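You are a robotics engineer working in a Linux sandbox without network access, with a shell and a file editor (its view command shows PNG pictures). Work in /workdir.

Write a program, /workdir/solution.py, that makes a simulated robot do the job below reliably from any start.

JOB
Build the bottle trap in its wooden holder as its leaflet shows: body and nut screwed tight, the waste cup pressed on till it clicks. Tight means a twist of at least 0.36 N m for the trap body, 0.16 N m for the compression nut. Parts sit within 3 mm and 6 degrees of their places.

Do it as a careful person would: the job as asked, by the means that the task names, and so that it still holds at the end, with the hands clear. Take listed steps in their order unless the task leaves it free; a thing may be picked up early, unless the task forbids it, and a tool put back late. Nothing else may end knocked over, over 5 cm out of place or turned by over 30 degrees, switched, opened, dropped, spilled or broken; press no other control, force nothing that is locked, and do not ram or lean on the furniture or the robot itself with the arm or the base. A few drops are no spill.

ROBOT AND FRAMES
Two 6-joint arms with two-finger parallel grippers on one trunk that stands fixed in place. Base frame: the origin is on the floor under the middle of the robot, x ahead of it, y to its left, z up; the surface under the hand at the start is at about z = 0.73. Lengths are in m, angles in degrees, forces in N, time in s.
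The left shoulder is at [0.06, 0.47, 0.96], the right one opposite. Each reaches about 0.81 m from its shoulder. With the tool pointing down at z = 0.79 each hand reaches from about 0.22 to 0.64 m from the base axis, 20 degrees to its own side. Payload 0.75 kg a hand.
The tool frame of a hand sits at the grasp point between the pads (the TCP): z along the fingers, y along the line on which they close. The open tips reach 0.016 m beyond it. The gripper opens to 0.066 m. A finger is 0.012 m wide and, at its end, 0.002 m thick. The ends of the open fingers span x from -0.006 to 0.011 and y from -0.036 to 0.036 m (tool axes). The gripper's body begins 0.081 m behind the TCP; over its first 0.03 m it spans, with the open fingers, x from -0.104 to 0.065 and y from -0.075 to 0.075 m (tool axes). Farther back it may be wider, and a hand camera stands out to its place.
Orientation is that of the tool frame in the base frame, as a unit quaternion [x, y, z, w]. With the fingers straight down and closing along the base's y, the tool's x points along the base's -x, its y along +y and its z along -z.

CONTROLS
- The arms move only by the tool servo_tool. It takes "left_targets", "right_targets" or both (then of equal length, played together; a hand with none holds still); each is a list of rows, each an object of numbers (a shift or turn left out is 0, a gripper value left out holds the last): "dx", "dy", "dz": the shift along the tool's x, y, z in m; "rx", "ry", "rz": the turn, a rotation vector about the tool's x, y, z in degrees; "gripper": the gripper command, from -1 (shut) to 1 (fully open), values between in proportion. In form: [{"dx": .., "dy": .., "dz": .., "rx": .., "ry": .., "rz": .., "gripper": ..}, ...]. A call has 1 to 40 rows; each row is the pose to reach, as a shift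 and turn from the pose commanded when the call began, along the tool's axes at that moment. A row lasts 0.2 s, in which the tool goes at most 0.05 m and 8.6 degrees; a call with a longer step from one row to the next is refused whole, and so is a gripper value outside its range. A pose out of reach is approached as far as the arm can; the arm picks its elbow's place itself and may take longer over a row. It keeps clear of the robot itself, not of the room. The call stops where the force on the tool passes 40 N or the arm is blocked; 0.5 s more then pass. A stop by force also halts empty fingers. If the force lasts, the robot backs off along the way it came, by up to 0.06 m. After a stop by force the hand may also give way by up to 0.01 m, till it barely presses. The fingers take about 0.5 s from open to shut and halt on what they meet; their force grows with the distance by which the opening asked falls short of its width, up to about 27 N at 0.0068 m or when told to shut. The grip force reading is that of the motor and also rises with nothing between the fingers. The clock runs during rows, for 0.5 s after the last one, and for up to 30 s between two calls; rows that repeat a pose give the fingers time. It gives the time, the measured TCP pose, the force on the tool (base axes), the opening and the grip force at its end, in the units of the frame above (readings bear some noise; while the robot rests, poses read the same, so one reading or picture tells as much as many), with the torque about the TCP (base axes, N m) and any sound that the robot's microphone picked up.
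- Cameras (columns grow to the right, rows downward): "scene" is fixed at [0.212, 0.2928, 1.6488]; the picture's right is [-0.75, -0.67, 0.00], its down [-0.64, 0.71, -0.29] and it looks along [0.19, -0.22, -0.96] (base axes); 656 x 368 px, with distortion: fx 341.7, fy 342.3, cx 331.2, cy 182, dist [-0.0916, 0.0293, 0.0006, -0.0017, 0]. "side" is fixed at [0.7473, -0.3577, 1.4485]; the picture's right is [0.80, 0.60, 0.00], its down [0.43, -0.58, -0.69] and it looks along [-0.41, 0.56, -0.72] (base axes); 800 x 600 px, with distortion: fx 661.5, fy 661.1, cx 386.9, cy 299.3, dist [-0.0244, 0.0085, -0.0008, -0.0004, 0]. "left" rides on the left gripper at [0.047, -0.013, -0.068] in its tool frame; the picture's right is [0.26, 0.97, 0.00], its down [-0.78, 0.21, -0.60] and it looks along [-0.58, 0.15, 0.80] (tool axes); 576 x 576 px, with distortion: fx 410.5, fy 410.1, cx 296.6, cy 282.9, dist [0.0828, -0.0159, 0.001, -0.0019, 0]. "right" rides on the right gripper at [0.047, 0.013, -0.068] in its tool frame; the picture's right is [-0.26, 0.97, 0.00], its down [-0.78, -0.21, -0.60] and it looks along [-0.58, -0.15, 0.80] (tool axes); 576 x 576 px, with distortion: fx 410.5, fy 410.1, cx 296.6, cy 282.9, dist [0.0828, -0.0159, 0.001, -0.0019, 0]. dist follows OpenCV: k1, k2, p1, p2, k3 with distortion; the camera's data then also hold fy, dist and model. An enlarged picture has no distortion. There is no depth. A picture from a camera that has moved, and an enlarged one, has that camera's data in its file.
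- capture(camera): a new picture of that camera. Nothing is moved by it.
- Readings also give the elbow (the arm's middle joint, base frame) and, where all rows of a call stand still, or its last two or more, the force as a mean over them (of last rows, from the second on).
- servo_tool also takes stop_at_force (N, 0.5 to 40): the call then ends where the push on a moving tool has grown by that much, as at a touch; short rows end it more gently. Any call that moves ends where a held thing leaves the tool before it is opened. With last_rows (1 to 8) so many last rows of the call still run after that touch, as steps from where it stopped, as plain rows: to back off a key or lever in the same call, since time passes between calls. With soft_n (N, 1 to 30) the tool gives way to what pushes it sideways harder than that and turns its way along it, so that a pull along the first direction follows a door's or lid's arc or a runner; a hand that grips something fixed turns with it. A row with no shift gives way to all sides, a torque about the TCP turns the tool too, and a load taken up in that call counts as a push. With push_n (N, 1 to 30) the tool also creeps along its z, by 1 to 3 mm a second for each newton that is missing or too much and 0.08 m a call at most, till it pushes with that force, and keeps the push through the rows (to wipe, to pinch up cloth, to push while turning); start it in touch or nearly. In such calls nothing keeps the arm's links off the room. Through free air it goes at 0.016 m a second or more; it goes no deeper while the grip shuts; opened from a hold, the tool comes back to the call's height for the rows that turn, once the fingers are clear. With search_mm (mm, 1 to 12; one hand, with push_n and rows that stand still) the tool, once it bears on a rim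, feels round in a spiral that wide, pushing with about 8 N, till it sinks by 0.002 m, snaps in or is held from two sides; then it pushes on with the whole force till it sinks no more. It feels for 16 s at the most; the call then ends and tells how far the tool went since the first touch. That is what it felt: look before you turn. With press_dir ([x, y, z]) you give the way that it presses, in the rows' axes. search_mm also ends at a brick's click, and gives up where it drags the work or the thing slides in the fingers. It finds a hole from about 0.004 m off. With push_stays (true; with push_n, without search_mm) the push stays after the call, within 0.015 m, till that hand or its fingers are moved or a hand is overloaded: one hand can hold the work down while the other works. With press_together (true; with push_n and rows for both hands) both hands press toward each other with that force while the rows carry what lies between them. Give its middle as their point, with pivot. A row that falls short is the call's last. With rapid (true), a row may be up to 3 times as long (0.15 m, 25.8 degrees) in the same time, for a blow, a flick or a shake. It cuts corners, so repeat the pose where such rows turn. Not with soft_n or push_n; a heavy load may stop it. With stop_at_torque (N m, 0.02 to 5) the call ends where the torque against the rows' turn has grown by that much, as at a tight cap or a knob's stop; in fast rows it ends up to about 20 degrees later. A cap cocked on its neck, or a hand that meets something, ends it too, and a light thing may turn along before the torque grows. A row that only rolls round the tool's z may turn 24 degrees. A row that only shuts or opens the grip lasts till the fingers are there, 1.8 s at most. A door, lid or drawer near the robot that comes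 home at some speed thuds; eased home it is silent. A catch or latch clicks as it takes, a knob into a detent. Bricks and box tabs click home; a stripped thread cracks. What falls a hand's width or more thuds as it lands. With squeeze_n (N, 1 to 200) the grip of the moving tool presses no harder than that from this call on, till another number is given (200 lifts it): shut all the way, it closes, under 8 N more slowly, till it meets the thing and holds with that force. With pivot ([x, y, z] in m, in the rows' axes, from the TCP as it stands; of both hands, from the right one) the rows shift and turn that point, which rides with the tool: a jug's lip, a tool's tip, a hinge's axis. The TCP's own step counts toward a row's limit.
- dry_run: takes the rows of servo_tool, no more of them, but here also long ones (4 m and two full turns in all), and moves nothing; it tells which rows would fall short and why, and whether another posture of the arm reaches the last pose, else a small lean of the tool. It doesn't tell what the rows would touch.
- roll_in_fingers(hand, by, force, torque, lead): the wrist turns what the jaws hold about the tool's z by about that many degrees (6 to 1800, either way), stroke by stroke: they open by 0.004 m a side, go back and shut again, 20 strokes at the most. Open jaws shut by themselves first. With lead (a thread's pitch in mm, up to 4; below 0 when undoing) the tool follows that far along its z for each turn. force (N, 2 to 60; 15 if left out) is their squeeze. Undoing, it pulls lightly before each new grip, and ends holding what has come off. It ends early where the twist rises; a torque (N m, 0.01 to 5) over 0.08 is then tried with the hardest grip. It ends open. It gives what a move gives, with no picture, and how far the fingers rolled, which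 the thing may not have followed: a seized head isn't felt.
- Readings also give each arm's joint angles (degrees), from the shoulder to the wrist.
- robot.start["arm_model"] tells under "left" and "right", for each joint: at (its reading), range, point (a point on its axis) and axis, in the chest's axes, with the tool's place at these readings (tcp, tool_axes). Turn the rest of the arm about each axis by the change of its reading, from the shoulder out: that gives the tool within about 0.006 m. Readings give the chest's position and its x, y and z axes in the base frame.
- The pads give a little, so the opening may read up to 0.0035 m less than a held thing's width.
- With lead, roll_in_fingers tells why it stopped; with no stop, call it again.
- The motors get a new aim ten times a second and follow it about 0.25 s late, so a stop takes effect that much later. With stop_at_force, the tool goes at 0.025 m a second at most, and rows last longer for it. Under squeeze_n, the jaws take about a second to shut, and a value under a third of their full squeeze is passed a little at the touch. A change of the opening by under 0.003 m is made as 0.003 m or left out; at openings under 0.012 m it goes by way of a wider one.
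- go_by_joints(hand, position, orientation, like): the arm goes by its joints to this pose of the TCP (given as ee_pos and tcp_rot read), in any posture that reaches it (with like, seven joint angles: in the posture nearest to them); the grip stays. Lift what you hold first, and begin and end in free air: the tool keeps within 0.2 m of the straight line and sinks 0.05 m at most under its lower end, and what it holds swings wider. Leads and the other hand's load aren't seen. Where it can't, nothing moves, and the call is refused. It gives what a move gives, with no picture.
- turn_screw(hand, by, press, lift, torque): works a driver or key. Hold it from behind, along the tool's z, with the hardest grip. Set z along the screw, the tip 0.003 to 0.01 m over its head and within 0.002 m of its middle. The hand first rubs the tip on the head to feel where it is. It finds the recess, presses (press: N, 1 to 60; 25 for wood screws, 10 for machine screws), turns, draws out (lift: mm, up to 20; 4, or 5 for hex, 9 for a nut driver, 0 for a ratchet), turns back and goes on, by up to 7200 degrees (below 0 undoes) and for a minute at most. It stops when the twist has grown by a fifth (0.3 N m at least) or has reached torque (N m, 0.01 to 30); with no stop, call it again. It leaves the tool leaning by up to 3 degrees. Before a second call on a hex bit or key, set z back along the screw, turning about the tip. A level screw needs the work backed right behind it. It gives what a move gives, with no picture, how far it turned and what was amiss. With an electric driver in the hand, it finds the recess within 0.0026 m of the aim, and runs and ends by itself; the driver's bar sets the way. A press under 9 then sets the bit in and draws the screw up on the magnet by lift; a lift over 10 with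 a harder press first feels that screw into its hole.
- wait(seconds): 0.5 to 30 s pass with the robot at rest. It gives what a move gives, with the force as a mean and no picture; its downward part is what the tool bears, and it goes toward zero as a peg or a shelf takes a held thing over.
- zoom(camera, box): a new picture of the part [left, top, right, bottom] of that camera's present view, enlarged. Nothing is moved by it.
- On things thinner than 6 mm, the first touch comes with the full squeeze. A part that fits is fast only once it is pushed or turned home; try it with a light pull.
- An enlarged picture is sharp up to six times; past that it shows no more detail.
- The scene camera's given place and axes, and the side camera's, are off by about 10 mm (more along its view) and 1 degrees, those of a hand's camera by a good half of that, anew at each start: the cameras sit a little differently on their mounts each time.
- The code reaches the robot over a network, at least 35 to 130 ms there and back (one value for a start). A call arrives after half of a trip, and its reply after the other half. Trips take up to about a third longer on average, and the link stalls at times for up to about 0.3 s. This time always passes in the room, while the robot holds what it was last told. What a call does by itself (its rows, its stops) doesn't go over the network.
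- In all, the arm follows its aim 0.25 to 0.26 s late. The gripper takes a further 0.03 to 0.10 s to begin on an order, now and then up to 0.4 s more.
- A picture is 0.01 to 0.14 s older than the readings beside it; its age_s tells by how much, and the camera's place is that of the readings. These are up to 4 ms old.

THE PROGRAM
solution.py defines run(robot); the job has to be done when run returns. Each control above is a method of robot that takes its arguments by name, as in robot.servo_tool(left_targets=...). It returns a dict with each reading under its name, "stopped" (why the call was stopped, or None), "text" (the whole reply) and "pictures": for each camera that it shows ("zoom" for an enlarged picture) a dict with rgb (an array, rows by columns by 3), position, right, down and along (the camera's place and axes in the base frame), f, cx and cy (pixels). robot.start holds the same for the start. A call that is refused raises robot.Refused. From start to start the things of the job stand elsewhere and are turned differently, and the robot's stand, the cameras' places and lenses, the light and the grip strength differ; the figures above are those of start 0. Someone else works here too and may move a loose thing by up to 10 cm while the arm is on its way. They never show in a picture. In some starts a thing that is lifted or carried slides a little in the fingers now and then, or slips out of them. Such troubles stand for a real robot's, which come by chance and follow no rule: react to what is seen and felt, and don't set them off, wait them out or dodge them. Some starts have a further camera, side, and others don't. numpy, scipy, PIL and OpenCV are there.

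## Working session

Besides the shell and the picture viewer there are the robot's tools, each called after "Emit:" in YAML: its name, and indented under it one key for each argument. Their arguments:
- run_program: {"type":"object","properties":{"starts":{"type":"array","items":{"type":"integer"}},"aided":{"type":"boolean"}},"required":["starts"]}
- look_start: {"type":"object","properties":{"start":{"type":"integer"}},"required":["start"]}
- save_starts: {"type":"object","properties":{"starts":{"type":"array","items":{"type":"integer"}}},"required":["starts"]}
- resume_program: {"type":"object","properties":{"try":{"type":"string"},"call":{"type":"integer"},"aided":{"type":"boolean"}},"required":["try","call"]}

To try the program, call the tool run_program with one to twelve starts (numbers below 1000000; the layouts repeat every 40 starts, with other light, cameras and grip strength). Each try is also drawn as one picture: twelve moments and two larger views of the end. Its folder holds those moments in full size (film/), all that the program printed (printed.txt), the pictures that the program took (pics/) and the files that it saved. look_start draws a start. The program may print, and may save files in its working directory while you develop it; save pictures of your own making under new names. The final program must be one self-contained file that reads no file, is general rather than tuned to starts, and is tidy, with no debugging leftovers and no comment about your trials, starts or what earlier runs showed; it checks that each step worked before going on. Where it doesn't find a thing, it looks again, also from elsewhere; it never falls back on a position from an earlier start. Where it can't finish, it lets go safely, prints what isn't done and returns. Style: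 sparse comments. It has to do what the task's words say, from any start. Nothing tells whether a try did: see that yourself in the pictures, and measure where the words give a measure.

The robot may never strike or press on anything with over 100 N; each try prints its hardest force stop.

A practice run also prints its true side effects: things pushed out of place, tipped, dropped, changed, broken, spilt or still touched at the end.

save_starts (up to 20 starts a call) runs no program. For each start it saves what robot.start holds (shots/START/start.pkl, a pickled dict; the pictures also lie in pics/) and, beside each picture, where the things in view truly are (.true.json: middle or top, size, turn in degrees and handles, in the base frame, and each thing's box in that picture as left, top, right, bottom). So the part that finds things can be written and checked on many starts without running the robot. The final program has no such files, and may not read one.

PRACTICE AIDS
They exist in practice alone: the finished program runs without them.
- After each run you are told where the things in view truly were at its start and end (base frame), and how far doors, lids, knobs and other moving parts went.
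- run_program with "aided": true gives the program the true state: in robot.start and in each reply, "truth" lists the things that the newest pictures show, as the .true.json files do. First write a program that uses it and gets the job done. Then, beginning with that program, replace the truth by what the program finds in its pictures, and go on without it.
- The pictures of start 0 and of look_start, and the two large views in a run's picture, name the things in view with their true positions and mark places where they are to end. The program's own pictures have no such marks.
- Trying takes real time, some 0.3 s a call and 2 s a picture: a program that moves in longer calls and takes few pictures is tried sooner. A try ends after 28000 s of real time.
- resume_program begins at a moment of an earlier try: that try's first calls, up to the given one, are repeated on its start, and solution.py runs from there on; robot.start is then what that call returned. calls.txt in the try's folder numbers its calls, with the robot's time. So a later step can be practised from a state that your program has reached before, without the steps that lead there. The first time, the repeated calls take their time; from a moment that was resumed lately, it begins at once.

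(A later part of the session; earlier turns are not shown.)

```bash
cd /workdir && cat src/p2_arm.py src/p3_hand.py
```

```text
from p0_geo import *


# -------------------------------------------------------------------- arms

class Arm:
    """One arm: kinematics with a learnt error model, and motion that allows for joint friction."""

    JOINTS = [0, 1, 3, 4, 5, 6]
    # joint offsets, sag, base shift and turn, camera shift and turn
    SPREAD = np.r_[np.array([0.5, 0.5, 0.5, 3, 1.5, 1]) * DEG, [0.3 * DEG] * 3, 20 * MM, 20 * MM, 6 * MM, 0.1 * DEG, 0.1 * DEG, 2 * DEG,
                   [0.5 * MM] * 3, [0.4 * DEG] * 3]

    def __init__(self, robot, side):
        self.robot, self.side = robot, side
        self.sign = 1 if side == 'left' else -1
        model = robot.start['arm_model'][side]
        points = apply(pose(np.array(robot.start['chest axes']).T, robot.start['chest position']),
                       np.vstack([model['point'], model['tcp']]))
        self.shoulder = points[1]
        self.upper, self.fore, self.hand = (norm(points[b] - points[a]) for a, b in ((1, 3), (3, 5), (5, 7)))
        rise = points[3] - points[1]
        self.mirror = np.where([1, 0, 0, 1, 0, 1], -np.sign(model['axis'][0][2]), 1)
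        waist, pitch = np.radians(model['at'][:2]) * self.mirror[:2]
        self.bend = np.arctan2(rise[0] * np.cos(waist) - rise[1] * np.sin(waist), rise[2]) - pitch
        self.limits = np.radians(model['range'])[self.JOINTS]
        self.error = np.zeros(len(self.SPREAD))
        right, along = np.array([0.2564 * self.sign, 0.9666, 0]), np.array([-0.5779, 0.1531 * self.sign, 0.8016])
        self.mount = pose(Rotation.from_matrix(np.c_[right, np.cross(along, right), along]).as_matrix(),
                          [0.0476, -0.0126 * self.sign, -0.0683])
        self.sightings, self.sounds = [], ''
        self.trim = np.zeros(6)
        self.read(robot.start)
        self.sync()

    # kinematics

    def chain(self, q):
        """Elbow, wrist and tool frames of the ideal arm."""
        q = np.moveaxis(np.asarray(q), -1, 0)
        elbow = shift(*self.shoulder) @ spin(2, -q[0]) @ spin(1, q[1] + self.bend) @ shift(z=self.upper)
        wrist = elbow @ spin(1, q[2] - self.bend) @ shift(z=self.fore) @ spin(2, -q[3])
        return elbow, wrist, wrist @ spin(1, q[4]) @ spin(2, -q[5]) @ shift(z=self.hand)

    def ideal(self, q):
        return self.chain(q)[2]

    def ideal_joints(self, T):
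        w = T[..., :3, 3] - self.hand * T[..., :3, 2] - self.shoulder
        d = norm(w, axis=-1)
        knee = np.arccos(np.clip((d ** 2 - self.upper ** 2 - self.fore ** 2) / (2 * self.upper * self.fore), -1, 1))
        q0, q2 = -heading(w), knee + self.bend
        q1 = (np.arccos(w[..., 2] / d) - self.bend
              - np.arctan2(self.fore * np.sin(knee), self.upper + self.fore * np.cos(knee)))
        R = spin(1, -q1 - q2) @ spin(2, q0) @ T
        return np.stack([q0, q1, q2, -heading(R[..., 2]), lean_of(R), -np.arctan2(R[..., 2, 1], -R[..., 2, 0])], -1)

    def levers(self, q):
        """How far out the elbow, the wrist and the tool are from the shoulder."""
        out = spin(2, -np.asarray(q)[..., 0])[..., :3, 0]
        return [((T[..., :3, 3] - self.shoulder) * out).sum(-1) for T in self.chain(q)]

    def offsets(self, q, error):
        e, w, t = self.levers(q)
        zero = 0 * e
        return error[:6] + np.stack([zero, error[6] * (e + w + t), error[7] * (w + t - 2 * e), zero,
                                     error[8] * 3 * (t - w), zero], -1)

    def stand(self, error):
        return shift(*self.shoulder) @ twist(error[9:15]) @ shift(*-self.shoulder)

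    def tool_at(self, q, error=None):
        error = self.error if error is None else error
        return self.stand(error) @ self.ideal(q + self.offsets(q, error))

    def joints_for(self, T):
        q = self.ideal_joints(inv(self.stand(self.error)) @ T)
        return q - self.offsets(q, self.error)

    def reaches(self, q, margin=1.5 * DEG):
        inside = ((q > self.limits[:, 0] + margin) & (q < self.limits[:, 1] - margin)).all(-1)
        return (inside & (q[..., 2] > self.bend + 14 * DEG) & (q[..., 2] < 140 * DEG) & (np.abs(q[..., 3]) < 110 * DEG)
                & (q[..., 4] > 8 * DEG))

    def jacobian(self, q, point=(0, 0, 0)):
        T = self.ideal(q + np.vstack([np.zeros(6), 1e-6 * np.eye(6)])) @ shift(*point)
        return np.c_[T[1:, :3, 3] - T[0, :3, 3], rotvec(T[1:, :3, :3] @ T[0, :3, :3].T)].T / 1e-6

    @property
    def tool(self):
        return self.tool_at(self.q)

    @property
    def camera(self):
        return self.mount @ twist(self.error[15:])

    def calibrate(self, loose=False):
        """Fits the error model to all sightings; loose: the camera's place on the hand is not yet known."""
        q, seen, place, weight = (np.array(column) for column in zip(*self.sightings))
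        spread = self.SPREAD.copy()
        spread[15:18] *= 12 if loose else 1

        def misfit(x):
            error = x * spread
            D = inv(place) @ self.tool_at(q, error) @ self.mount @ twist(error[15:]) @ inv(seen) @ place
            return np.r_[np.einsum('nij,nj->ni', weight, untwist(D)).ravel(), x]

        self.error = least_squares(misfit, self.error / spread, loss='soft_l1' if loose else 'cauchy').x * spread

    # readings

    def read(self, reply):
        self.reply = reply
        self.sounds += str(reply.get('heard', ''))
        self.width = reply[self.side + '_grip_width']
        T = pose(Rotation.from_quat(reply[self.side + '_tcp_rot']).as_matrix(), reply[self.side + '_ee_pos'])
        q = np.radians(reply[self.side + '_joint angles'])[self.JOINTS] * self.mirror
        F, scale = self.ideal(q), np.r_[[0.15 * MM] * 3, [0.05 * DEG] * 3]
        J = self.jacobian(q) / scale[:, None]
        gap = np.r_[T[:3, 3] - F[:3, 3], rotvec(T[:3, :3] @ F[:3, :3].T)] / scale
        self.q = q + np.linalg.solve(J.T @ J + np.eye(6) / (0.05 * DEG) ** 2, J.T @ gap)
        return reply

    # motion

    def friction(self, q):
        """How far the command has to lead each joint to move it backward (row 0) or forward (row 1)."""
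        e, w, t = self.levers(q)
        side = 0.39 * np.sin(q[1] + q[2]) * np.sin(q[3]) * np.sin(q[4])
        back = [-0.17, -0.6 - 2.6 * e - 3.1 * w, -0.8, side - 0.18, -0.25 - 1.5 * (t - w), -0.2]
        forth = [0.15, 0.44 - 0.9 * e - 0.55 * w - 0.5 * t, 0.04, side + 0.18, 0.25 - 1.5 * (t - w), 0.2]
        return np.radians([back, forth]) + self.trim

    def sync(self):
        """Sets the command afresh, in the middle of the friction band: it drifts, and a stop leaves it unknown."""
        self.aim = self.q + self.friction(self.q).mean(0)
        T = self.ideal(self.aim)
        with suppress(self.robot.Refused):
            self.read(self.robot.go_by_joints(hand=self.side, position=T[:3, 3].tolist(),
                                              orientation=Rotation.from_matrix(T[:3, :3]).as_quat().tolist(),
                                              like=np.insert(self.q * self.mirror / DEG, 2, 0).tolist()))

    def row_size(self, path):
        """How many rows each step of a joint path is worth."""
        T = self.ideal(path)
        steps = untwist(inv(T[:-1]) @ T[1:])
        return np.maximum(norm(steps[:, :3], axis=1) / (45 * MM), norm(steps[:, 3:], axis=1) / (8.2 * DEG))

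    def send(self, aims, grip=None):
        """Plays joint commands as rows of servo_tool."""
        aims = np.vstack([self.aim, aims])
        aims = np.vstack([np.linspace(a, b, int(size) + 2)[1:]
                          for a, b, size in zip(aims, aims[1:], self.row_size(aims))])
        for first in range(0, len(aims), 40):
            steps = untwist(inv(self.ideal(self.aim)) @ self.ideal(aims[first:first + 40]))
            rows = [dict(zip(('dx', 'dy', 'dz', 'rx', 'ry', 'rz'), np.r_[d[:3], d[3:] / DEG].tolist())) for d in steps]
            if grip is not None:
                rows = [dict(row, gripper=float(np.clip(grip / 0.033 - 1, -1, 1))) for row in rows]
            reply = self.read(self.robot.servo_tool(**{self.side + '_targets': rows}))
            self.aim = aims[first + len(rows) - 1].copy()
            halt = reply['stopped'] or next((key for key in reply if key.startswith(self.side + ' hand')), None)
            if halt:
                self.sync()
                raise Trouble('the %s arm was stopped: %s' % (self.side, halt))

    def follow(self, path, grip=None):
        """Takes the joints along a path, the command leading each by its friction."""
        at, lead, way, aims = self.q.copy(), self.aim - self.q, np.zeros(6), []
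        for q in path:
            moving = np.abs(q - at) > 0.04 * DEG
            way = np.where(moving, np.sign(q - at), way)
            band = self.friction(q)
            wanted = np.where(way > 0, band[1], np.where(way < 0, band[0], np.clip(lead, *band)))
            if np.abs(wanted - lead).max() > 0.5 * DEG:
                aims += [at + (lead + wanted) / 2, at + wanted]
            lead, at = wanted, np.where(moving, q, at)
            aims.append(at + lead)
        self.send(aims + aims[-1:], grip)

    def line(self, T, step=15 * MM, grip=None):
        A = self.tool
        count = int(max(norm(T[:3, 3] - A[:3, 3]) / step, norm(rotvec(T[:3, :3] @ A[:3, :3].T)) / (5 * DEG))) + 1
        self.follow(self.joints_for(np.array([between(A, T, (k + 1) / count) for k in range(count)])), grip)

    def paced(self, path, slowness=1):
        """Points of a fine joint path that lie a row apart."""
        sizes = np.maximum(1.25 * self.row_size(path), np.abs(np.diff(path, axis=0)).max(1) / (9 * DEG))
        gone = np.r_[0, np.cumsum(sizes * slowness + 1e-9)]
        stops = np.linspace(0, gone[-1], int(gone[-1]) + 2)[1:]
        return np.array([np.interp(stops, gone, joint) for joint in path.T]).T
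from p1_vision import *
from p2_arm import *


# ------------------------------------------------------------------- hands

OPEN = 66 * MM
LEAD = 2 * MM
TIPS = np.array([3.6, 0, 14.7]) * MM
PADS = shift(*TIPS)


def screwed(T, centre, angles):
    """A pose after clockwise turns down the thread about an upright axis."""
    poses = shift(*centre) @ spin(2, -angles) @ shift(*-centre) @ T
    poses[..., 2, 3] -= LEAD * angles / (2 * np.pi)
    return poses


def frame_in(lens, camera, point, radius):
    """The zoom box that shows a ball round a point."""
    size, X = np.array(lens['rgb'].shape[1::-1]), apply(inv(camera), point)
    half = size / 2 * np.clip(2 * radius * lens['f'] / X[2] / size.min(), 1 / 6, 1)
    middle = np.clip(X[:2] / X[2] * lens['f'] + [lens['cx'], lens['cy']], half, size - half)
    return np.r_[middle - half, middle + half].tolist()


class Hand(Arm):
    """An arm with its gripper and camera."""

    STIFFNESS = np.array([118, 126, 196, 33, 86, 20.0])

    def __init__(self, robot, side):
        super().__init__(robot, side)
        self.lens, self.load, self.backdrop = robot.start['pictures'][side], None, None

    def look(self, point=None, radius=None, screens=()):
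        camera = self.tool @ self.camera
        if point is None:
            picture = self.robot.capture(camera=self.side)['pictures'][self.side]
        else:
            box = frame_in(self.lens, camera, point, radius)
            picture = self.robot.zoom(camera=self.side, box=box)['pictures']['zoom']
        view = View(picture, camera, [(finger_solids(self.width), self.tool)] + list(screens))
        view.backdrop = self.backdrop = view.backdrop if self.backdrop is None else self.backdrop
        return view

    def find_mount(self, views):
        """Places the camera on the hand by where it sees the open fingers."""
        rgb = np.median([view.rgb for view in views], 0).astype(np.uint8)
        view = View(dict({key: self.lens[key] for key in ('position', 'right', 'down', 'along', 'f', 'cx', 'cy')},
                         rgb=rgb), self.camera)
        spread = [5 * MM] * 3 + [0.5 * DEG] * 3
        found = max((search(view, finger_outline(self.width), shift(z=z * MM), spread, 10 * MM)
                     for z in range(-12, 13, 3)), key=lambda found: found.score)
        self.mount = inv(found.pose) @ self.camera if found.score > 0.8 else self.camera
        self.error[15:] = 0

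    def sight(self, q, view, found, place):
        """Notes where the camera was, from its view of a fixed thing whose place is known."""
        seen = place @ inv(found.pose) @ view.camera
        cover = inv(found.information + np.eye(6)) + np.diag([0.2 * MM] * 3 + [0.08 * DEG] * 3) ** 2
        self.sightings.append((q, seen, place, np.linalg.cholesky(inv(cover)).T))

    def grip(self, width):
        self.relax()
        self.send([self.aim] * 2, width)

    def relax(self):
        """Centres the command in the friction band, so that the arm doesn't creep."""
        middle = self.q + self.friction(self.q).mean(0)
        self.send([(self.aim + middle) / 2, middle])

    def miss(self, T, point):
        return apply(self.tool, point) - apply(T, point)

    def steer(self, T, point, weights=(1, 1, 1)):
        """Goes to a pose nearby, and trims the command by what is still missing there."""
        self.line(T)
        gap = np.r_[-self.miss(T, point) * weights, rotvec(T[:3, :3] @ self.tool[:3, :3].T)]
        J = self.jacobian(self.q, point)
        self.trim = np.clip(self.trim + 0.3 * np.linalg.solve(J.T @ J + 1e-3 * np.eye(6), J.T @ gap),
                            -0.5 * DEG, 0.5 * DEG)

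    def settle(self, T, point=TIPS, within=0.6 * MM, slack=2.5 * MM, tries=6):
        """Centres a point of the tool over its place in a pose; its height is corrected only beyond some slack."""
        for _ in range(tries):
            miss = self.miss(T, point)
            off = abs(miss[2]) > slack
            if norm(miss[:2]) < within and not off:
                break
            self.steer(shift(z=np.clip(miss[2] - 0.4 * MM, -0.7 * slack, 0.4 * slack)) @ T, point, (1, 1, 0.5 * off))

    def lower(self, T, point=TIPS, step=2.5 * MM, patience=3, feel=0.0):
        """Lets the tool down to a pose in small steps; where it is held up, it feels about. Returns what is left."""
        lowest, stalls = self.miss(T, point)[2], 0
        while lowest > 0 and stalls < patience:
            aside = feel * np.sqrt(max(stalls - 1, 0)) * np.array([np.cos(2.4 * stalls), np.sin(2.4 * stalls)])
            height = max(lowest - step, -0.5 * MM) - min(stalls, 3) * MM
            self.steer(shift(*aside, height) @ T, point, (1, 1, 0))
            height = self.miss(T, point)[2]
            lowest, stalls = min(lowest, height), 0 if height < lowest - 0.7 * MM else stalls + 1
        return lowest

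    def bear_down(self, T, force):
        """Presses the fingertips down with a force, keeping them in line with a pose."""
        q = self.joints_for(shift(z=self.miss(T, TIPS)[2]) @ T)
        lead, band = -force * self.jacobian(q, TIPS)[2] / self.STIFFNESS, self.friction(q)
        lead += band.mean(0) + np.clip(lead / (0.3 * DEG), -1, 1) * (band[1] - band[0]) / 2
        self.send(np.linspace(self.aim, q + lead, 4)[[1, 2, 3, 3]])
        return norm(self.reply[self.side + '_wrist_force'])

    def twist(self):
        """The clockwise torque of the last joint."""
        wrench = np.r_[self.reply[self.side + '_wrist_force'], self.reply[self.side + '_torque']]
        return self.jacobian(self.q)[:, 5] @ wrench

    def wind(self, T, centre, angle, step, torque):
        """Turns a gripped screw part from a pose, step by step, till it resists. Returns the angle and torque."""
        stops = np.linspace(0, angle, round(angle / step) + 1)
        for last, gone in zip(stops, stops[1:]):
            angles = np.linspace(last, gone, int(step / (6 * DEG)) + 2)[1:]
            self.follow(self.joints_for(screwed(T, centre, angles)))
            reached = self.twist()
            if reached > torque:
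                break
        return gone, reached
```

```bash
cd /workdir && cat src/p4_survey.py
```

```text
from p3_hand import *


# ------------------------------------------------------------------ survey

CORNER, EXTENT = np.array([0.86, 0.5]), np.array([0.7, 1.0])
PARTS = ('bowl', 'bowl seal', 'body', 'tube', 'tube seal', 'nut', 'cup', 'strainer')
SEALS = ('bowl seal', 'tube seal')
SUPPORTS = ('holder', 'seal rest', 'tube stand')


def lying(height, roll=0, slope=0):
    return shift(z=height * MM) @ spin(1, np.pi / 2 - slope * DEG) @ spin(2, roll * DEG)


# The ways in which a thing may rest on the table, each with the turn after which it looks the same.
RESTS = dict({name: [(np.eye(4), 0)] for name in SHAPES}, **{
    'holder': [(np.eye(4), 180)], 'seal rest': [(np.eye(4), 180)], 'tube stand': [(np.eye(4), 90)],
    'body': [(np.eye(4), 360), (lying(29.5, 77), 360), (lying(29.5, -77), 360)],
    'tube': [(np.eye(4), 0), (lying(16, 0, 3.5), 360)]})


# A circle (radius, height) on each thing, and how much lighter and how much redder than the table it is there.
WHITE, GREY, BLACK = ((0.3, 2), (-0.55, -0.12)), ((-0.35, 0.45), (-0.55, -0.12)), ((-2, -0.1), (-0.55, -0.15))
BLUE, WOOD = ((-1.5, 1), (-2, -0.45)), ((0, 0.6), (-0.05, 0.4))
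SKINS = {'bowl': (22.5, 60, WHITE), 'bowl seal': (27.3, 4, BLACK), 'body': (20, 45, WHITE), 'tube': (14.3, 104, GREY),
         'tube seal': (18.4, 6, BLUE), 'nut': (21, 24, WHITE), 'cup': (28, 39, GREY), 'strainer': (3, 28.8, GREY),
         'tank cap': (8, 18, BLACK), 'drip dish': (34, 16, BLUE), 'bristle head': (20, 28, WOOD),
         'tube stand': (24, 10, WOOD)}


def from_above(views, cell):
    """Joins views from one point into one that looks straight down."""
    def lens(view):
        return np.array([[view.f, 0, view.centre[0]], [0, view.f, view.centre[1]], [0, 0, 1]]) @ view.camera[:3, :3].T

    eye, (rows, columns) = views[0].eye, (EXTENT / cell).astype(int)
    cy, cx = (CORNER - eye[:2]) / cell
    plan = dict(position=eye, right=[0, -1, 0], down=[-1, 0, 0], along=[0, 0, -1], f=(eye[2] - TABLE) / cell,
                cx=cx, cy=cy)
    flat, canvas = View(dict(plan, rgb=np.zeros((1, 1, 3), np.uint8))), np.zeros((rows, columns, 4), np.uint8)
    for view in views:
        rgb = cv2.GaussianBlur(view.rgb, (0, 0), max(0.1, 0.4 * (view.f / flat.f - 1)))
        tile = cv2.warpPerspective(np.dstack([rgb, view.valid]), lens(flat) @ inv(lens(view)), (columns, rows))
        canvas = np.where(tile[..., 3:] > 0, tile, canvas)
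    return View(dict(plan, rgb=canvas[..., :3].copy(), valid=canvas[..., 3].copy()), screens=views[0].screens)


def ballot(view, shape, T, cell):
    """For each place of a thing on the table, the share of its level edges that a view from above shows."""
    eye = apply(inv(T), UP)
    P, D = (np.vstack(column) for column in zip(*(solid.edges(eye, 6 * MM) for solid in shape)))
    keep = np.abs(D @ T[2, :3]) < 0.5
    for solid in shape:
        keep &= ~solid.blocks(P, eye)
    P, D = apply(shift(*CORNER, TABLE) @ T, P[keep]), D[keep] @ T[:3, :3].T * [1, 1, 0]
    size, votes = tuple((EXTENT[::-1] / cell).astype(int)), 0
    for k, (x, y), z in zip(view.directions(P, D), view.pixels(P), P[:, 2]):
        scale = cell * view.f / (view.eye[2] - z)
        votes += cv2.warpAffine(view.ridges[k], np.array([[scale, 0, x], [0, scale, y]]), size,
                                flags=cv2.WARP_INVERSE_MAP | cv2.INTER_NEAREST)
    return votes / len(P)


def loose_spread(T, rise=4 * MM):
    """How unsure the pose of a resting thing is, in its own axes."""
    upward = np.abs(T[2, :3]) > 0.7
    return np.r_[np.where(upward, rise, 6 * MM), np.where(upward, 0.15, 0.004 if upward[2] else 0.08)]


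def tone_of(view, name, T):
    """How much lighter and how much redder than the table a thing is where its colour should show."""
    (radius, z, _), a = SKINS[name], np.arange(24) * np.pi / 12
    P = apply(T, np.c_[radius * np.cos(a), radius * np.sin(a), 0 * a + z] * MM)
    seen = view.open_to(P, view.screens)
    x, y = np.clip(view.pixels(P[seen] if seen.any() else P), 0, view.size - 1).round().astype(int).T
    return (np.median(view.tones[y, x], 0) - view.backdrop)[:2]


def coloured(view, name, T):
    return all(low < value < high for value, (low, high) in zip(tone_of(view, name, T), SKINS[name][2]))


def merit(view, name, found):
    """How well a match agrees with a view from above, in its edges and in its colour."""
    score = found.score * min(1, found.share / 0.7)
    return score * (1 if name not in SKINS or coloured(view, name, found.pose) else 0.65)


def identify(view, name, starts, spread, span):
    """The best match of a part near some guesses in a close view, and its worth."""
    def worth(found, view):
        return found.score * min(1, found.share / 0.25) * (name not in SEALS or coloured(view, name, found.pose))

    shape, rough = SHAPES[name], view.shrunk(norm(apply(starts[0], MIDDLE[name]) - view.eye) / (0.4 * MM))
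    matches = sorted((search(rough, shape, T, spread, span, count=2) for T in starts), key=lambda found: -worth(found, rough))
    matches = [fit([rough], shape, found.pose, spread, (6, 3)) for found in matches[:4]]
    found = max((fit([view], shape, found.pose, spread, (6, 4, 3)) for found in matches), key=lambda found: worth(found, view))
    return found.pose, worth(found, view)


def candidates(coarse, fine, name, rise=6 * MM, cell=2.5 * MM):
    """Matches of a thing anywhere on the table."""
    for rest, period in RESTS[name]:
        poses = [spin(2, a * DEG) @ shift(*-apply(rest, MIDDLE[name])[:2]) @ rest
                 for a in range(-period // 2, period // 2, 10) or [0]]
        votes = np.array([ballot(coarse, SHAPES[name], T, cell) for T in poses])
        for x, y in peaks(votes.max(0), 4 if period else 10, 6):
            low = np.maximum([y - 4, x - 4], 0)
            near = votes[:, low[0]:y + 5, low[1]:x + 5]
            for k in np.argsort(-near.max((1, 2)))[:1 + len(poses) // 12]:
                cells = low + np.unravel_index(near[k].argmax(), near[k].shape)
                T = shift(*CORNER - cell * cells, TABLE) @ poses[k]
                yield fit([fine], SHAPES[name], T, loose_spread(T, rise), (8, 4, 3))


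def find_leaflet(view):
    """The foot of the leaflet is a long straight step from dark wood to pale card."""
    cell, tones = (view.eye[2] - TABLE) / view.f, view.tones[..., 0] - view.tones[..., 1]
    pale = np.clip((tones - view.backdrop[0] + view.backdrop[1]) / 0.5, 0, 1) * view.valid
    before = cv2.dilate(np.maximum(pale, 1.0 - view.valid), np.ones((12, 1)), anchor=(0, 0))
    foot, half = np.roll(pale, 1, 0) - np.roll(before, -1, 0), int(0.21 / cell)
    best = 0.3, None
    for yaw in np.arange(-15, 15.1, 0.5) * DEG:
        line, across = np.zeros((101, 2 * half + 1), np.float32), np.arange(-half, half + 1)
        line[np.round(50 - across * np.tan(yaw)).astype(int), half + across] = 1 / len(across)
        _, strength, _, (x, y) = cv2.minMaxLoc(cv2.filter2D(foot, -1, line, borderType=cv2.BORDER_CONSTANT))
        if strength > best[0]:
            best = strength, shift(*CORNER - cell * np.array([y, x]), TABLE) @ spin(2, yaw)
    return best[1]


class World:
    """Where the things are. Its frame is the scene camera's, set right by the holder; the arms are fitted to it."""

    def __init__(self, robot):
        self.robot, self.things, self.fixed = robot, {}, ['holder']
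        self.lens = robot.start['pictures']['scene']
        self.camera = View(self.lens).given

    def stacked(self, name):
        """Whether a part is on the holder or on what has been built there."""
        return (name in PARTS and name in self.things
                and norm((apply(self.things[name], MIDDLE[name]) - self.things['holder'][:3, 3])[:2]) < 35 * MM)

    def screens(self):
        return [(SHAPES[name], self.things[name]) for name in PARTS if self.stacked(name)]

    def overview(self):
        """Enlarged pictures from the scene camera that together cover the table."""
        view = View(self.lens, self.camera)
        middle = self.things.get('holder', np.eye(4))[1, 3]
        x, y = np.mgrid[0.2:0.76:0.02, -0.34 if self.things else -0.46:0.38 if self.things else 0.46:0.02]
        u = np.clip(view.pixels(np.c_[x.ravel(), y.ravel() + middle, 0 * x.ravel() + TABLE]), 0, view.size)
        box = view.size / np.clip((view.eye[2] - TABLE) / view.f / (0.6 * MM), 1, 6)
        columns, rows = (np.linspace(low, high - size, int((high - low) / size / 0.97) + 1)
                         for low, high, size in zip(u.min(0), u.max(0), box))
        return [self.robot.zoom(camera='scene', box=np.r_[a, b, [a, b] + box].tolist())['pictures']['zoom']
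                for a in columns for b in rows if ((u > [a, b]) & (u < [a, b] + box)).all(1).sum() > 3]

    def survey(self):
        pictures = self.overview()
        if 'holder' not in self.things:
            views = [View(picture, self.camera) for picture in pictures]
            fine = from_above(views, 0.6 * MM)
            found = max(candidates(from_above(views, 1.3 * MM), fine, 'holder', 30 * MM),
                        key=lambda found: merit(fine, 'holder', found))
            found = fit([fine], SHAPES['holder'], found.pose, [0.03] * 3 + [0.012, 0.012, 0.05], (6, 4, 3))
            if merit(fine, 'holder', found) < 0.55:
                raise Trouble('the holder is not to be seen')
            place = found.pose[:3, 3] + self.camera[:3, 2] * (TABLE - found.pose[2, 3]) / self.camera[2, 2]
            self.things['holder'] = shift(*place) @ spin(2, heading(found.pose[:3, 0]))
            self.camera = self.things['holder'] @ inv(found.pose) @ self.camera
        return self.take_in([View(picture, self.camera, self.screens()) for picture in pictures],
                            [name for name in SHAPES if name not in ('holder', 'leaflet') and not self.stacked(name)])

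    def take_in(self, views, names):
        """Places those of some loose things that the views show, and returns their names."""
        fine, coarse = from_above(views, 0.6 * MM), from_above(views, 1.3 * MM)
        if 'leaflet' not in self.things and find_leaflet(coarse) is not None:
            self.things['leaflet'] = find_leaflet(coarse)
        matches, seen = [], {}
        for name in names:
            T = self.things.get(name)
            found = [] if T is None else [fit([fine], SHAPES[name], T, loose_spread(T), (8, 4, 3))]
            if not found or merit(fine, name, found[0]) < 0.66:
                found += candidates(coarse, fine, name)
            matches += [(merit(fine, name, match), name, match.pose) for match in found]
        taken = np.zeros_like(fine.valid)

        def claim(name, T):
            if name not in SUPPORTS:
                cv2.fillConvexPoly(taken, cv2.convexHull(fine.pixels(apply(T, CORNERS[name])).astype(np.int32)), 1)

        for name in self.things.keys() - {'leaflet', *names}:
            if not self.stacked(name):
                claim(name, self.things[name])
        for score, name, T in sorted(matches, key=lambda match: -match[0] - 0.3 * (match[1] in PARTS)):
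            middle = apply(T, MIDDLE[name])
            x, y = np.clip(fine.pixels(middle), 0, fine.size - 1).astype(int)
            barred = any(self.gap(middle[None], other) < 0 for other in ('leaflet', 'holder') if other in self.things)
            if score > 0.54 and name not in seen and not barred and (name in SUPPORTS or not taken[y, x]):
                seen[name] = T
                claim(name, T)
        for name in sorted(seen, key=lambda name: name not in SUPPORTS):
            self.things[name] = self.grounded(name, seen[name], fine.eye)
        return set(seen)

    def grounded(self, name, T, eye):
        """Moves a pose along the sight line until the thing rests on the table or on what lies under it."""
        sight = eye - apply(T, MIDDLE[name])
        T = shift(*sight / sight[2] * (TABLE - apply(T, CORNERS[name])[:, 2].min())) @ T
        under = [] if name in SUPPORTS else [other for other in SUPPORTS if other in self.things]
        for _ in range(28):
            foot = apply(shift(z=0.3 * MM) @ T, CORNERS[name] * [0.8, 0.8, 1])
            if all(self.gap(foot, other).min() > 0 for other in under):
                break
            T = shift(*sight / sight[2] * 0.5 * MM) @ T
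        return T

    def gap(self, P, name):
        P = apply(inv(self.things[name]), P)
        return np.min([solid.gap(P) for solid in SHAPES[name][:3]], 0)
```

```bash
cd /workdir && cat src/p5_plan.py
```

```text
from p4_survey import *


# ---------------------------------------------------------------- planning

TURNS = spin(2, np.arange(36) * 10 * DEG)
BACK = 45 * MM


class Hold:
    """A way to hold a part (mm): pads at a height on its axis or aside on its wall, fingers pitched from the axis."""

    def __init__(self, height, width, pitches, aside=0, frame=np.eye(4)):
        self.height, self.width, self.opening = height * MM, width * MM, min(width * MM + 12 * MM, OPEN)
        self.pitches = np.radians(np.array(pitches))
        rise = 5 * np.abs(np.sin(self.pitches)) * bool(aside)
        poses = [[TURNS @ shift(0, side * aside * MM, (height + up) * MM) @ spin(1, np.pi - pitch)
                  for side in ((1, -1) if aside else (1,))] for pitch, up in zip(self.pitches, rise)]
        self.poses = frame @ np.reshape(poses, (len(pitches), -1, 4, 4)) @ inv(PADS)


def backed(T, distance=BACK):
    """Tool poses drawn back along the fingers, or straight up where the camera is on the lower side."""
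    way = unit(np.stack([np.minimum(T[..., 2, 0], 0), 0 * T[..., 2, 1], np.minimum(T[..., 2, 2], -0.4)], -1))
    T = T.copy()
    T[..., :3, 3] += distance * np.einsum('...ij,...j->...i', T[..., :3, :3], way)
    return T


def pitches(least, most):
    return [pitch for pitch in range(-most, most + 1, 10) if abs(pitch) >= least]


# The first hold of each part is the one by which it is fitted; the others serve to set it down elsewhere.
HOLDS = {'bowl': [Hold(51.5, 49, range(20, 71, 10)), Hold(51.5, 49, range(-70, 11, 10))],
         'bowl seal': [Hold(2.5, 4.3, pitches(0, 30), 27.35)],
         'body': [Hold(73.5, 41.8, pitches(0, 70)), Hold(73.5, 41.8, pitches(80, 90)), Hold(9, 59.2, pitches(90, 160)),
                  Hold(45, 35, pitches(0, 80), frame=OUTLET)],
         'tube': [Hold(94, 32, pitches(0, 70)), Hold(45, 32, pitches(50, 130)), Hold(15, 32, pitches(110, 180))],
         'tube seal': [Hold(2.7, 4.1, pitches(0, 30), 18.45)],
         'nut': [Hold(13, 53.4, pitches(0, 60))],
         'cup': [Hold(33, 60, pitches(0, 60))],
         'strainer': [Hold(23.5, 13.7, pitches(0, 40)), Hold(24.5, 13.7, pitches(50, 70))]}

NECK, BARREL, KNURL = Hold(73.5, 41.8, pitches(0, 30)), Hold(48, 58, pitches(0, 30)), Hold(13, 53.4, pitches(0, 30))
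STRADDLES = {'bowl seal': Hold(63, 52, pitches(0, 30)), 'tube seal': Hold(108, 35.5, pitches(0, 30))}
POKE = Hold(42, 0, pitches(0, 20))

# Each part's place: the thing it goes onto, and the heights on that thing (mm) at which the part's foot is
# when the two meet, when it comes to rest, and when it is home.
Seat = namedtuple('Seat', 'on mouth rest home')
SEATS = {'bowl': Seat('holder', 24, 8, 8), 'bowl seal': Seat('bowl', 60, 43.8, 43.8), 'body': Seat('bowl', 60, 53, 48),
         'tube': Seat('body', 80, 15, 15), 'tube seal': Seat('tube', 105, 68, 68),
         'nut': Seat('tube', 84, 59, 54), 'cup': Seat('tube', 105, 92.5, 90.5), 'strainer': Seat('cup', 37, 23.5, 23.5)}


def hand_balls(opening, sign):
    """Balls (x, y, z, radius) that stand for a gripper in the tool frame."""
    balls = []
    for back in (0, 5, 11, 18, 26, 35, 45, 56, 68, 80):
        t, margin = min(back / 68, 1), min(back / 12, 2.5)
        xs, ys = np.linspace(-1.5 - 24 * t, 8.5 + 16 * t, 2 if back < 20 else 3), (6 * t, 2.5 + 0.42 * back)
        balls += [(x, side * (opening / MM / 2 + y), 16.3 - back, margin) for x in xs for y in ys for side in (-1, 1)]
    balls += [(x, y, z, 12) for x in (-31, 24) for y in np.linspace(-69, 69, 9) for z in (-75, -102)]
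    balls += [(-3, y, z, 12) for y in (-69, 69) for z in (-75, -102)]
    balls += [(x, -13 * sign, z, 15) for x in (40, 52) for z in (-75, -88)]
    balls += [(x, y, z, 14) for x, z in ((-64, -108), (-88, -103), (-105, -118), (-100, -138)) for y in (-16, 0, 16)]
    return np.array(balls + [(0, 0, z, 46) for z in (-135, -165, -195)]) * MM


class Planner(World):
    """Finds poses and ways in which an arm keeps clear of the things."""

    def gaps(self, hand, q, opening, but=(), load=None):
        """For each posture, how far the arm and its load (name, pose in the tool) stay from each thing."""
        balls = hand_balls(opening, hand.sign)
        if load:
            balls = np.vstack([balls, np.pad(apply(load[1], CORNERS[load[0]][::3]), ((0, 0), (0, 1)))])
        elbow, wrist, _ = (T[:, None, :3, 3] for T in hand.chain(q))
        forearm = apply(hand.stand(hand.error), wrist + np.linspace(0, 0.6, 5)[:, None] * (elbow - wrist))
        P = np.concatenate([apply(hand.tool_at(q), balls[:, :3]), forearm], 1)
        radius = np.r_[balls[:, 3], [45 * MM] * 5]
        unseen = np.abs(P[..., 1] - self.things['holder'][1, 3]) > 0.44
        gaps = {'table': (P[..., 2] - radius - TABLE - 0.11 * unseen).min(1),
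                'platform': (np.maximum(P[..., 0] - hand.error[9] - 0.188, P[..., 2] - 0.842) - radius).min(1)}
        for name in self.things.keys() - set(but):
            offset = P - apply(self.things[name], MIDDLE[name])
            near = np.einsum('ijk,ijk->ij', offset, offset) < (RADIUS[name] + radius + 40 * MM) ** 2
            each = np.ones(near.shape)
            each[near] = self.gap(P[near], name)
            gaps[name] = (each - radius).min(1)
        return gaps

    def clearance(self, hand, q, opening=OPEN, but=(), load=None):
        return np.min(list(self.gaps(hand, q, opening, but, load).values()), 0)

    def costs(self, hand, tools, opening, but, lift=0.0):
        """How awkward each tool pose is, also when drawn back or lifted; inf if it is impossible."""
        shape, tools = tools.shape[:-2], tools.reshape(-1, 4, 4)
        stages = [tools, backed(tools, BACK / 2), backed(tools)] + [shift(z=lift) @ tools] * (lift > 0)
        q = hand.joints_for(np.array(stages))
        able = hand.reaches(q).all(0) & (np.ptp(q, axis=0).max(1) < 50 * DEG)
        stretch, wrist = (q[..., 2].min(0) - hand.bend) / DEG, q[..., 4].min(0) / DEG
        cost = (np.maximum(40 - stretch, 0) / 18) ** 2 + (np.maximum(42 - wrist, 0) / 16) ** 2
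        cost += (q[0, :, 3] / (110 * DEG)) ** 2 + (q[0, :, 5] / (160 * DEG)) ** 8 + np.exp(q[0, :, 1] / DEG / 2 - 33.5)
        for stage in q:
            if able.any():
                for name, gap in self.gaps(hand, stage[able], opening, but).items():
                    least, ample = (0.2 * MM, 4 * MM) if name in ('table', 'seal rest') else (2 * MM, 12 * MM)
                    cost[able] += np.where(gap < least, np.inf, 3 * (np.maximum(ample - gap, 0) / (10 * MM)) ** 2)
                able &= np.isfinite(cost)
        return np.where(able, cost, np.inf).reshape(shape)

    def seat(self, name, height):
        """The upright pose of a part at a height (mm) on the thing that it goes onto."""
        below = self.things[SEATS[name].on]
        return shift(*apply(below, height * MM * UP)) @ spin(2, heading(below[:3, 0]))

    def seat_costs(self, hand, name, grasps):
        seat = SEATS[name]
        height = seat.mouth if name in SEALS else seat.rest
        return self.costs(hand, self.seat(name, height) @ grasps, HOLDS[name][0].opening, (name, seat.on),
                          (seat.mouth - height + 25) * MM)

    def fitting_costs(self, name):
        """For each hand and pitch, how awkward it is to bring a part to its seat."""
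        hold = HOLDS[name][0]
        tables = [self.seat_costs(hand, name, hold.poses).reshape(len(hold.pitches), -1, 36) for hand in self.hands]
        rank = 5 if name == 'bowl' else 1
        return [np.repeat(np.sort(table)[..., rank], 36, 1) + (hold.pitches[:, None] / (45 * DEG)) ** 2
                for table in tables]

    def best_grasp(self, name, T, hold, onward, but=()):
        """The cheapest (cost, hand, hold, grasp) for a part at T, given each hand's costs of going on from there."""
        options = []
        for hand, later in zip(self.hands, onward):
            cost = later + np.zeros(hold.poses.shape[:2])
            able = np.isfinite(cost) & ((T @ hold.poses)[..., 2, 2] < -0.3)
            cost[~able] = np.inf
            if able.any():
                cost[able] += self.costs(hand, T @ hold.poses[able], hold.opening, [name, *but], BACK)
            options.append((cost.min(), hand, hold, hold.poses.reshape(-1, 4, 4)[cost.argmin()]))
        return min(options, key=lambda option: option[0])

    def grasp_on(self, name, hold, onward):
        """The best grasp on a part where it is; one that hangs on the stack is taken by its highest side."""
        T = self.things[name]
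        if not self.stacked(name):
            return self.best_grasp(name, T, hold, onward)
        heights = (T @ hold.poses @ PADS)[..., 2, 3]
        return self.best_grasp(name, T, hold, [cost + (heights.max(1, keepdims=True) - heights) / MM for cost in onward],
                               [SEATS[name].on])

    def direct_grasp(self, name):
        return self.grasp_on(name, HOLDS[name][0], self.fitting_costs(name))

    def any_grasp(self, name):
        return min((self.grasp_on(name, hold, [2 + 2 * (self.things[name] @ hold.poses)[..., 2, 2]] * 2)
                    for hold in HOLDS[name]), key=lambda option: option[0])

    @contextmanager
    def foreseeing(self, name, toward):
        """Builds the stack in thought until it is a part's turn, with the outlet toward a point."""
        things = dict(self.things)
        for part in PARTS[:PARTS.index(name)]:
            if part not in self.fixed:
                T = self.seat(part, SEATS[part].home)
                self.things[part] = shift(*T[:3, 3]) @ spin(2, heading(toward - T[:3, 3]))
        try:
            yield
        finally:
            self.things = things

    def in_the_way(self, name):
        """Whether a part lies so near the holder that the growing stack would hit it or wall it in."""
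        T = self.things[name]
        if norm((apply(T, MIDDLE[name]) - self.things['holder'][:3, 3])[:2]) > 0.15:
            return False
        with self.foreseeing(name, apply(T, MIDDLE[name])):
            P = apply(T, CORNERS[name])
            P = np.vstack([P, (P + np.roll(P, 16, 0)) / 2])
            hit = any(self.gap(P, part).min() < 12 * MM for part in PARTS[:PARTS.index(name)] if part not in self.fixed)
            later = self.any_grasp(name)[0]
        return hit or later > self.any_grasp(name)[0] + 3

    def free_spots(self, name):
        """Places on the table with room for a part, the roomiest first."""
        centre = self.things['holder'][:3, 3]
        x, y = np.mgrid[0.3:0.62:0.015, -0.24:0.241:0.015]
        P = np.c_[x.ravel(), y.ravel() + centre[1], 0 * x.ravel() + TABLE]
        room = np.min([self.gap(P + z * UP, other) for other in self.things if other != name
                       for z in (5 * MM, 25 * MM, 60 * MM)] + [norm(P - centre, axis=1) - 70 * MM], 0)
        while room.max() > RADIUS[name] + 5 * MM:
            k = room.argmax()
            yield P[k], room[k] - RADIUS[name]
            room[norm(P - P[k], axis=1) < 50 * MM] = 0

    def station(self, hand, name, grasp, opening):
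        """The best place on the table for a held part, and one from which it can be fitted if there is such."""
        tips = apply(grasp, hand_balls(opening, hand.sign)[:8, :3])

        def options_at(spot, room):
            for rest, _ in RESTS[name]:
                flat = abs(rest[2, 2]) < 0.7
                rest = shift(*-apply(rest, MIDDLE[name])[:2]) @ rest
                rolls = TURNS[::18] if flat and name != 'body' else TURNS[:1]
                places = (shift(*spot) @ TURNS[::3, None] @ rest @ rolls).reshape(-1, 4, 4)
                drop = np.clip(TABLE + MM - apply(places, tips)[..., 2].min(1), 0, 12 * MM)
                places[:, 2, 3] += drop
                cost = self.costs(hand, places @ grasp, opening, [name], BACK) + drop / MM + max(0, 2 - room / (20 * MM))
                yield from ((cost[k], places[k]) for k in np.argsort(cost)[:8 if flat else 1] if cost[k] < np.inf)

        options = sum(islice(filter(None, (list(options_at(*spot)) for spot in self.free_spots(name))), 6), [])
        if not options:
            raise Trouble('there is no place to set the %s down' % name)

        def total(option):
            with self.foreseeing(name, option[1][:3, 3]):
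                return option[0] + min(self.best_grasp(name, option[1], HOLDS[name][0], onward)[0], 50)

        with self.foreseeing(name, hand.shoulder):
            onward = self.fitting_costs(name)
        return min(options, key=total)[1]

    def stroke(self, name, hold, span, allowed=True):
        """The best (hand, grasp, angle) for turning a part of the stack clockwise by up to span steps of 10 degrees."""
        best = np.inf, None, None, None
        for hand in self.hands:
            tools = shift(*self.things[name][:3, 3]) @ spin(2, heading(self.things[name][:3, 0])) @ hold.poses
            cost, q = self.costs(hand, tools, hold.opening, [name]), hand.joints_for(tools)
            cost += (hold.pitches[:, None] / (25 * DEG)) ** 2
            smooth = np.abs(q - np.roll(q, 1, 1)).max(2) < 30 * DEG
            total = np.where(allowed, cost, np.inf)
            for steps in range(1, span + 1):
                total = total + np.where(np.roll(smooth, steps - 1, 1), np.roll(cost, steps, 1), np.inf)
                pitch, turn = np.unravel_index(total.argmin(), total.shape)
                worth = total.min() / (steps + 1) + 1.2 * span / steps
                if worth < best[0]:
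                    best = worth, hand, hold.poses[pitch, turn], steps * 10 * DEG
        if best[1] is None:
            raise Trouble('no hand can turn the %s' % name)
        return best[1:]

    def route(self, hand, goal, opening):
        """Joint poses that lead to a goal over the things, slowly where there is little room."""
        low = np.maximum(hand.limits[:, 0] + DEG, [-9, -9, hand.bend + 12 * DEG, -9, 8 * DEG, -9])

        def exits(q):
            for back, rise in product((0, BACK), (0, 0.04, 0.08, 0.13, 0.2)):
                T = backed(hand.tool_at(q), back)
                stops = [T] * (back > 0) + [shift(z=rise) @ T] * (rise > 0)
                yield back + rise, [q] + [np.clip(hand.joints_for(S), low, hand.limits[:, 1] - DEG) for S in stops]

        best, but = (np.inf, None, None), hand.load[:1] if hand.load else ()
        for first, last in sorted(product(exits(hand.q), exits(goal)), key=lambda ways: ways[0][0] + ways[1][0]):
            corners = first[1] + last[1][::-1]
            path = np.vstack([np.linspace(a, b, int(np.abs(b - a).max() / (2.5 * DEG)) + 3)
                              for a, b in zip(corners, corners[1:])])
            gap = self.clearance(hand, path, opening, but, hand.load)
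            wanted = np.minimum(*(gap[k] + 0.08 * np.abs(path - path[k]).max(1) for k in (0, -1)))
            lack, danger = ((np.minimum(wanted, most) - gap).max() for most in (30 * MM, 6 * MM))
            if danger < 6 * MM and lack + 3 * danger < best[0]:
                best = lack + 3 * danger, path, gap
            if best[0] < 2 * MM:
                break
        if best[1] is None:
            raise Trouble('there is no clear way for the %s arm' % hand.side)
        return hand.paced(best[1], np.interp(best[2][1:], [10 * MM, 40 * MM], [3, 1]))

    def vantages(self, hand, point, distances, slants, lean, clear, count=1500):
        """Postures from which a hand's camera sees a point; slants and lean (degrees) bound sight line and fingers."""
        draw = np.random.default_rng(0).uniform
        R = pointing(draw(-np.pi, np.pi, count), draw(0, lean * DEG, count), draw(-np.pi, np.pi, count))
        sight = unit((R @ hand.camera)[:, :3, 2] + 0.35 * R[:, :3, 2])
        R[:, :3, 3] = point - sight * draw(*distances, count)[:, None] - (R @ hand.camera)[:, :3, 3]
        q, slant = hand.joints_for(R), np.arccos(-sight[:, 2]) / DEG
        q = q[hand.reaches(q, 10 * DEG) & (q[:, 4] > 25 * DEG) & (slant > slants[0]) & (slant < slants[1])]
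        return q[self.clearance(hand, q) > clear] if len(q) else q
```

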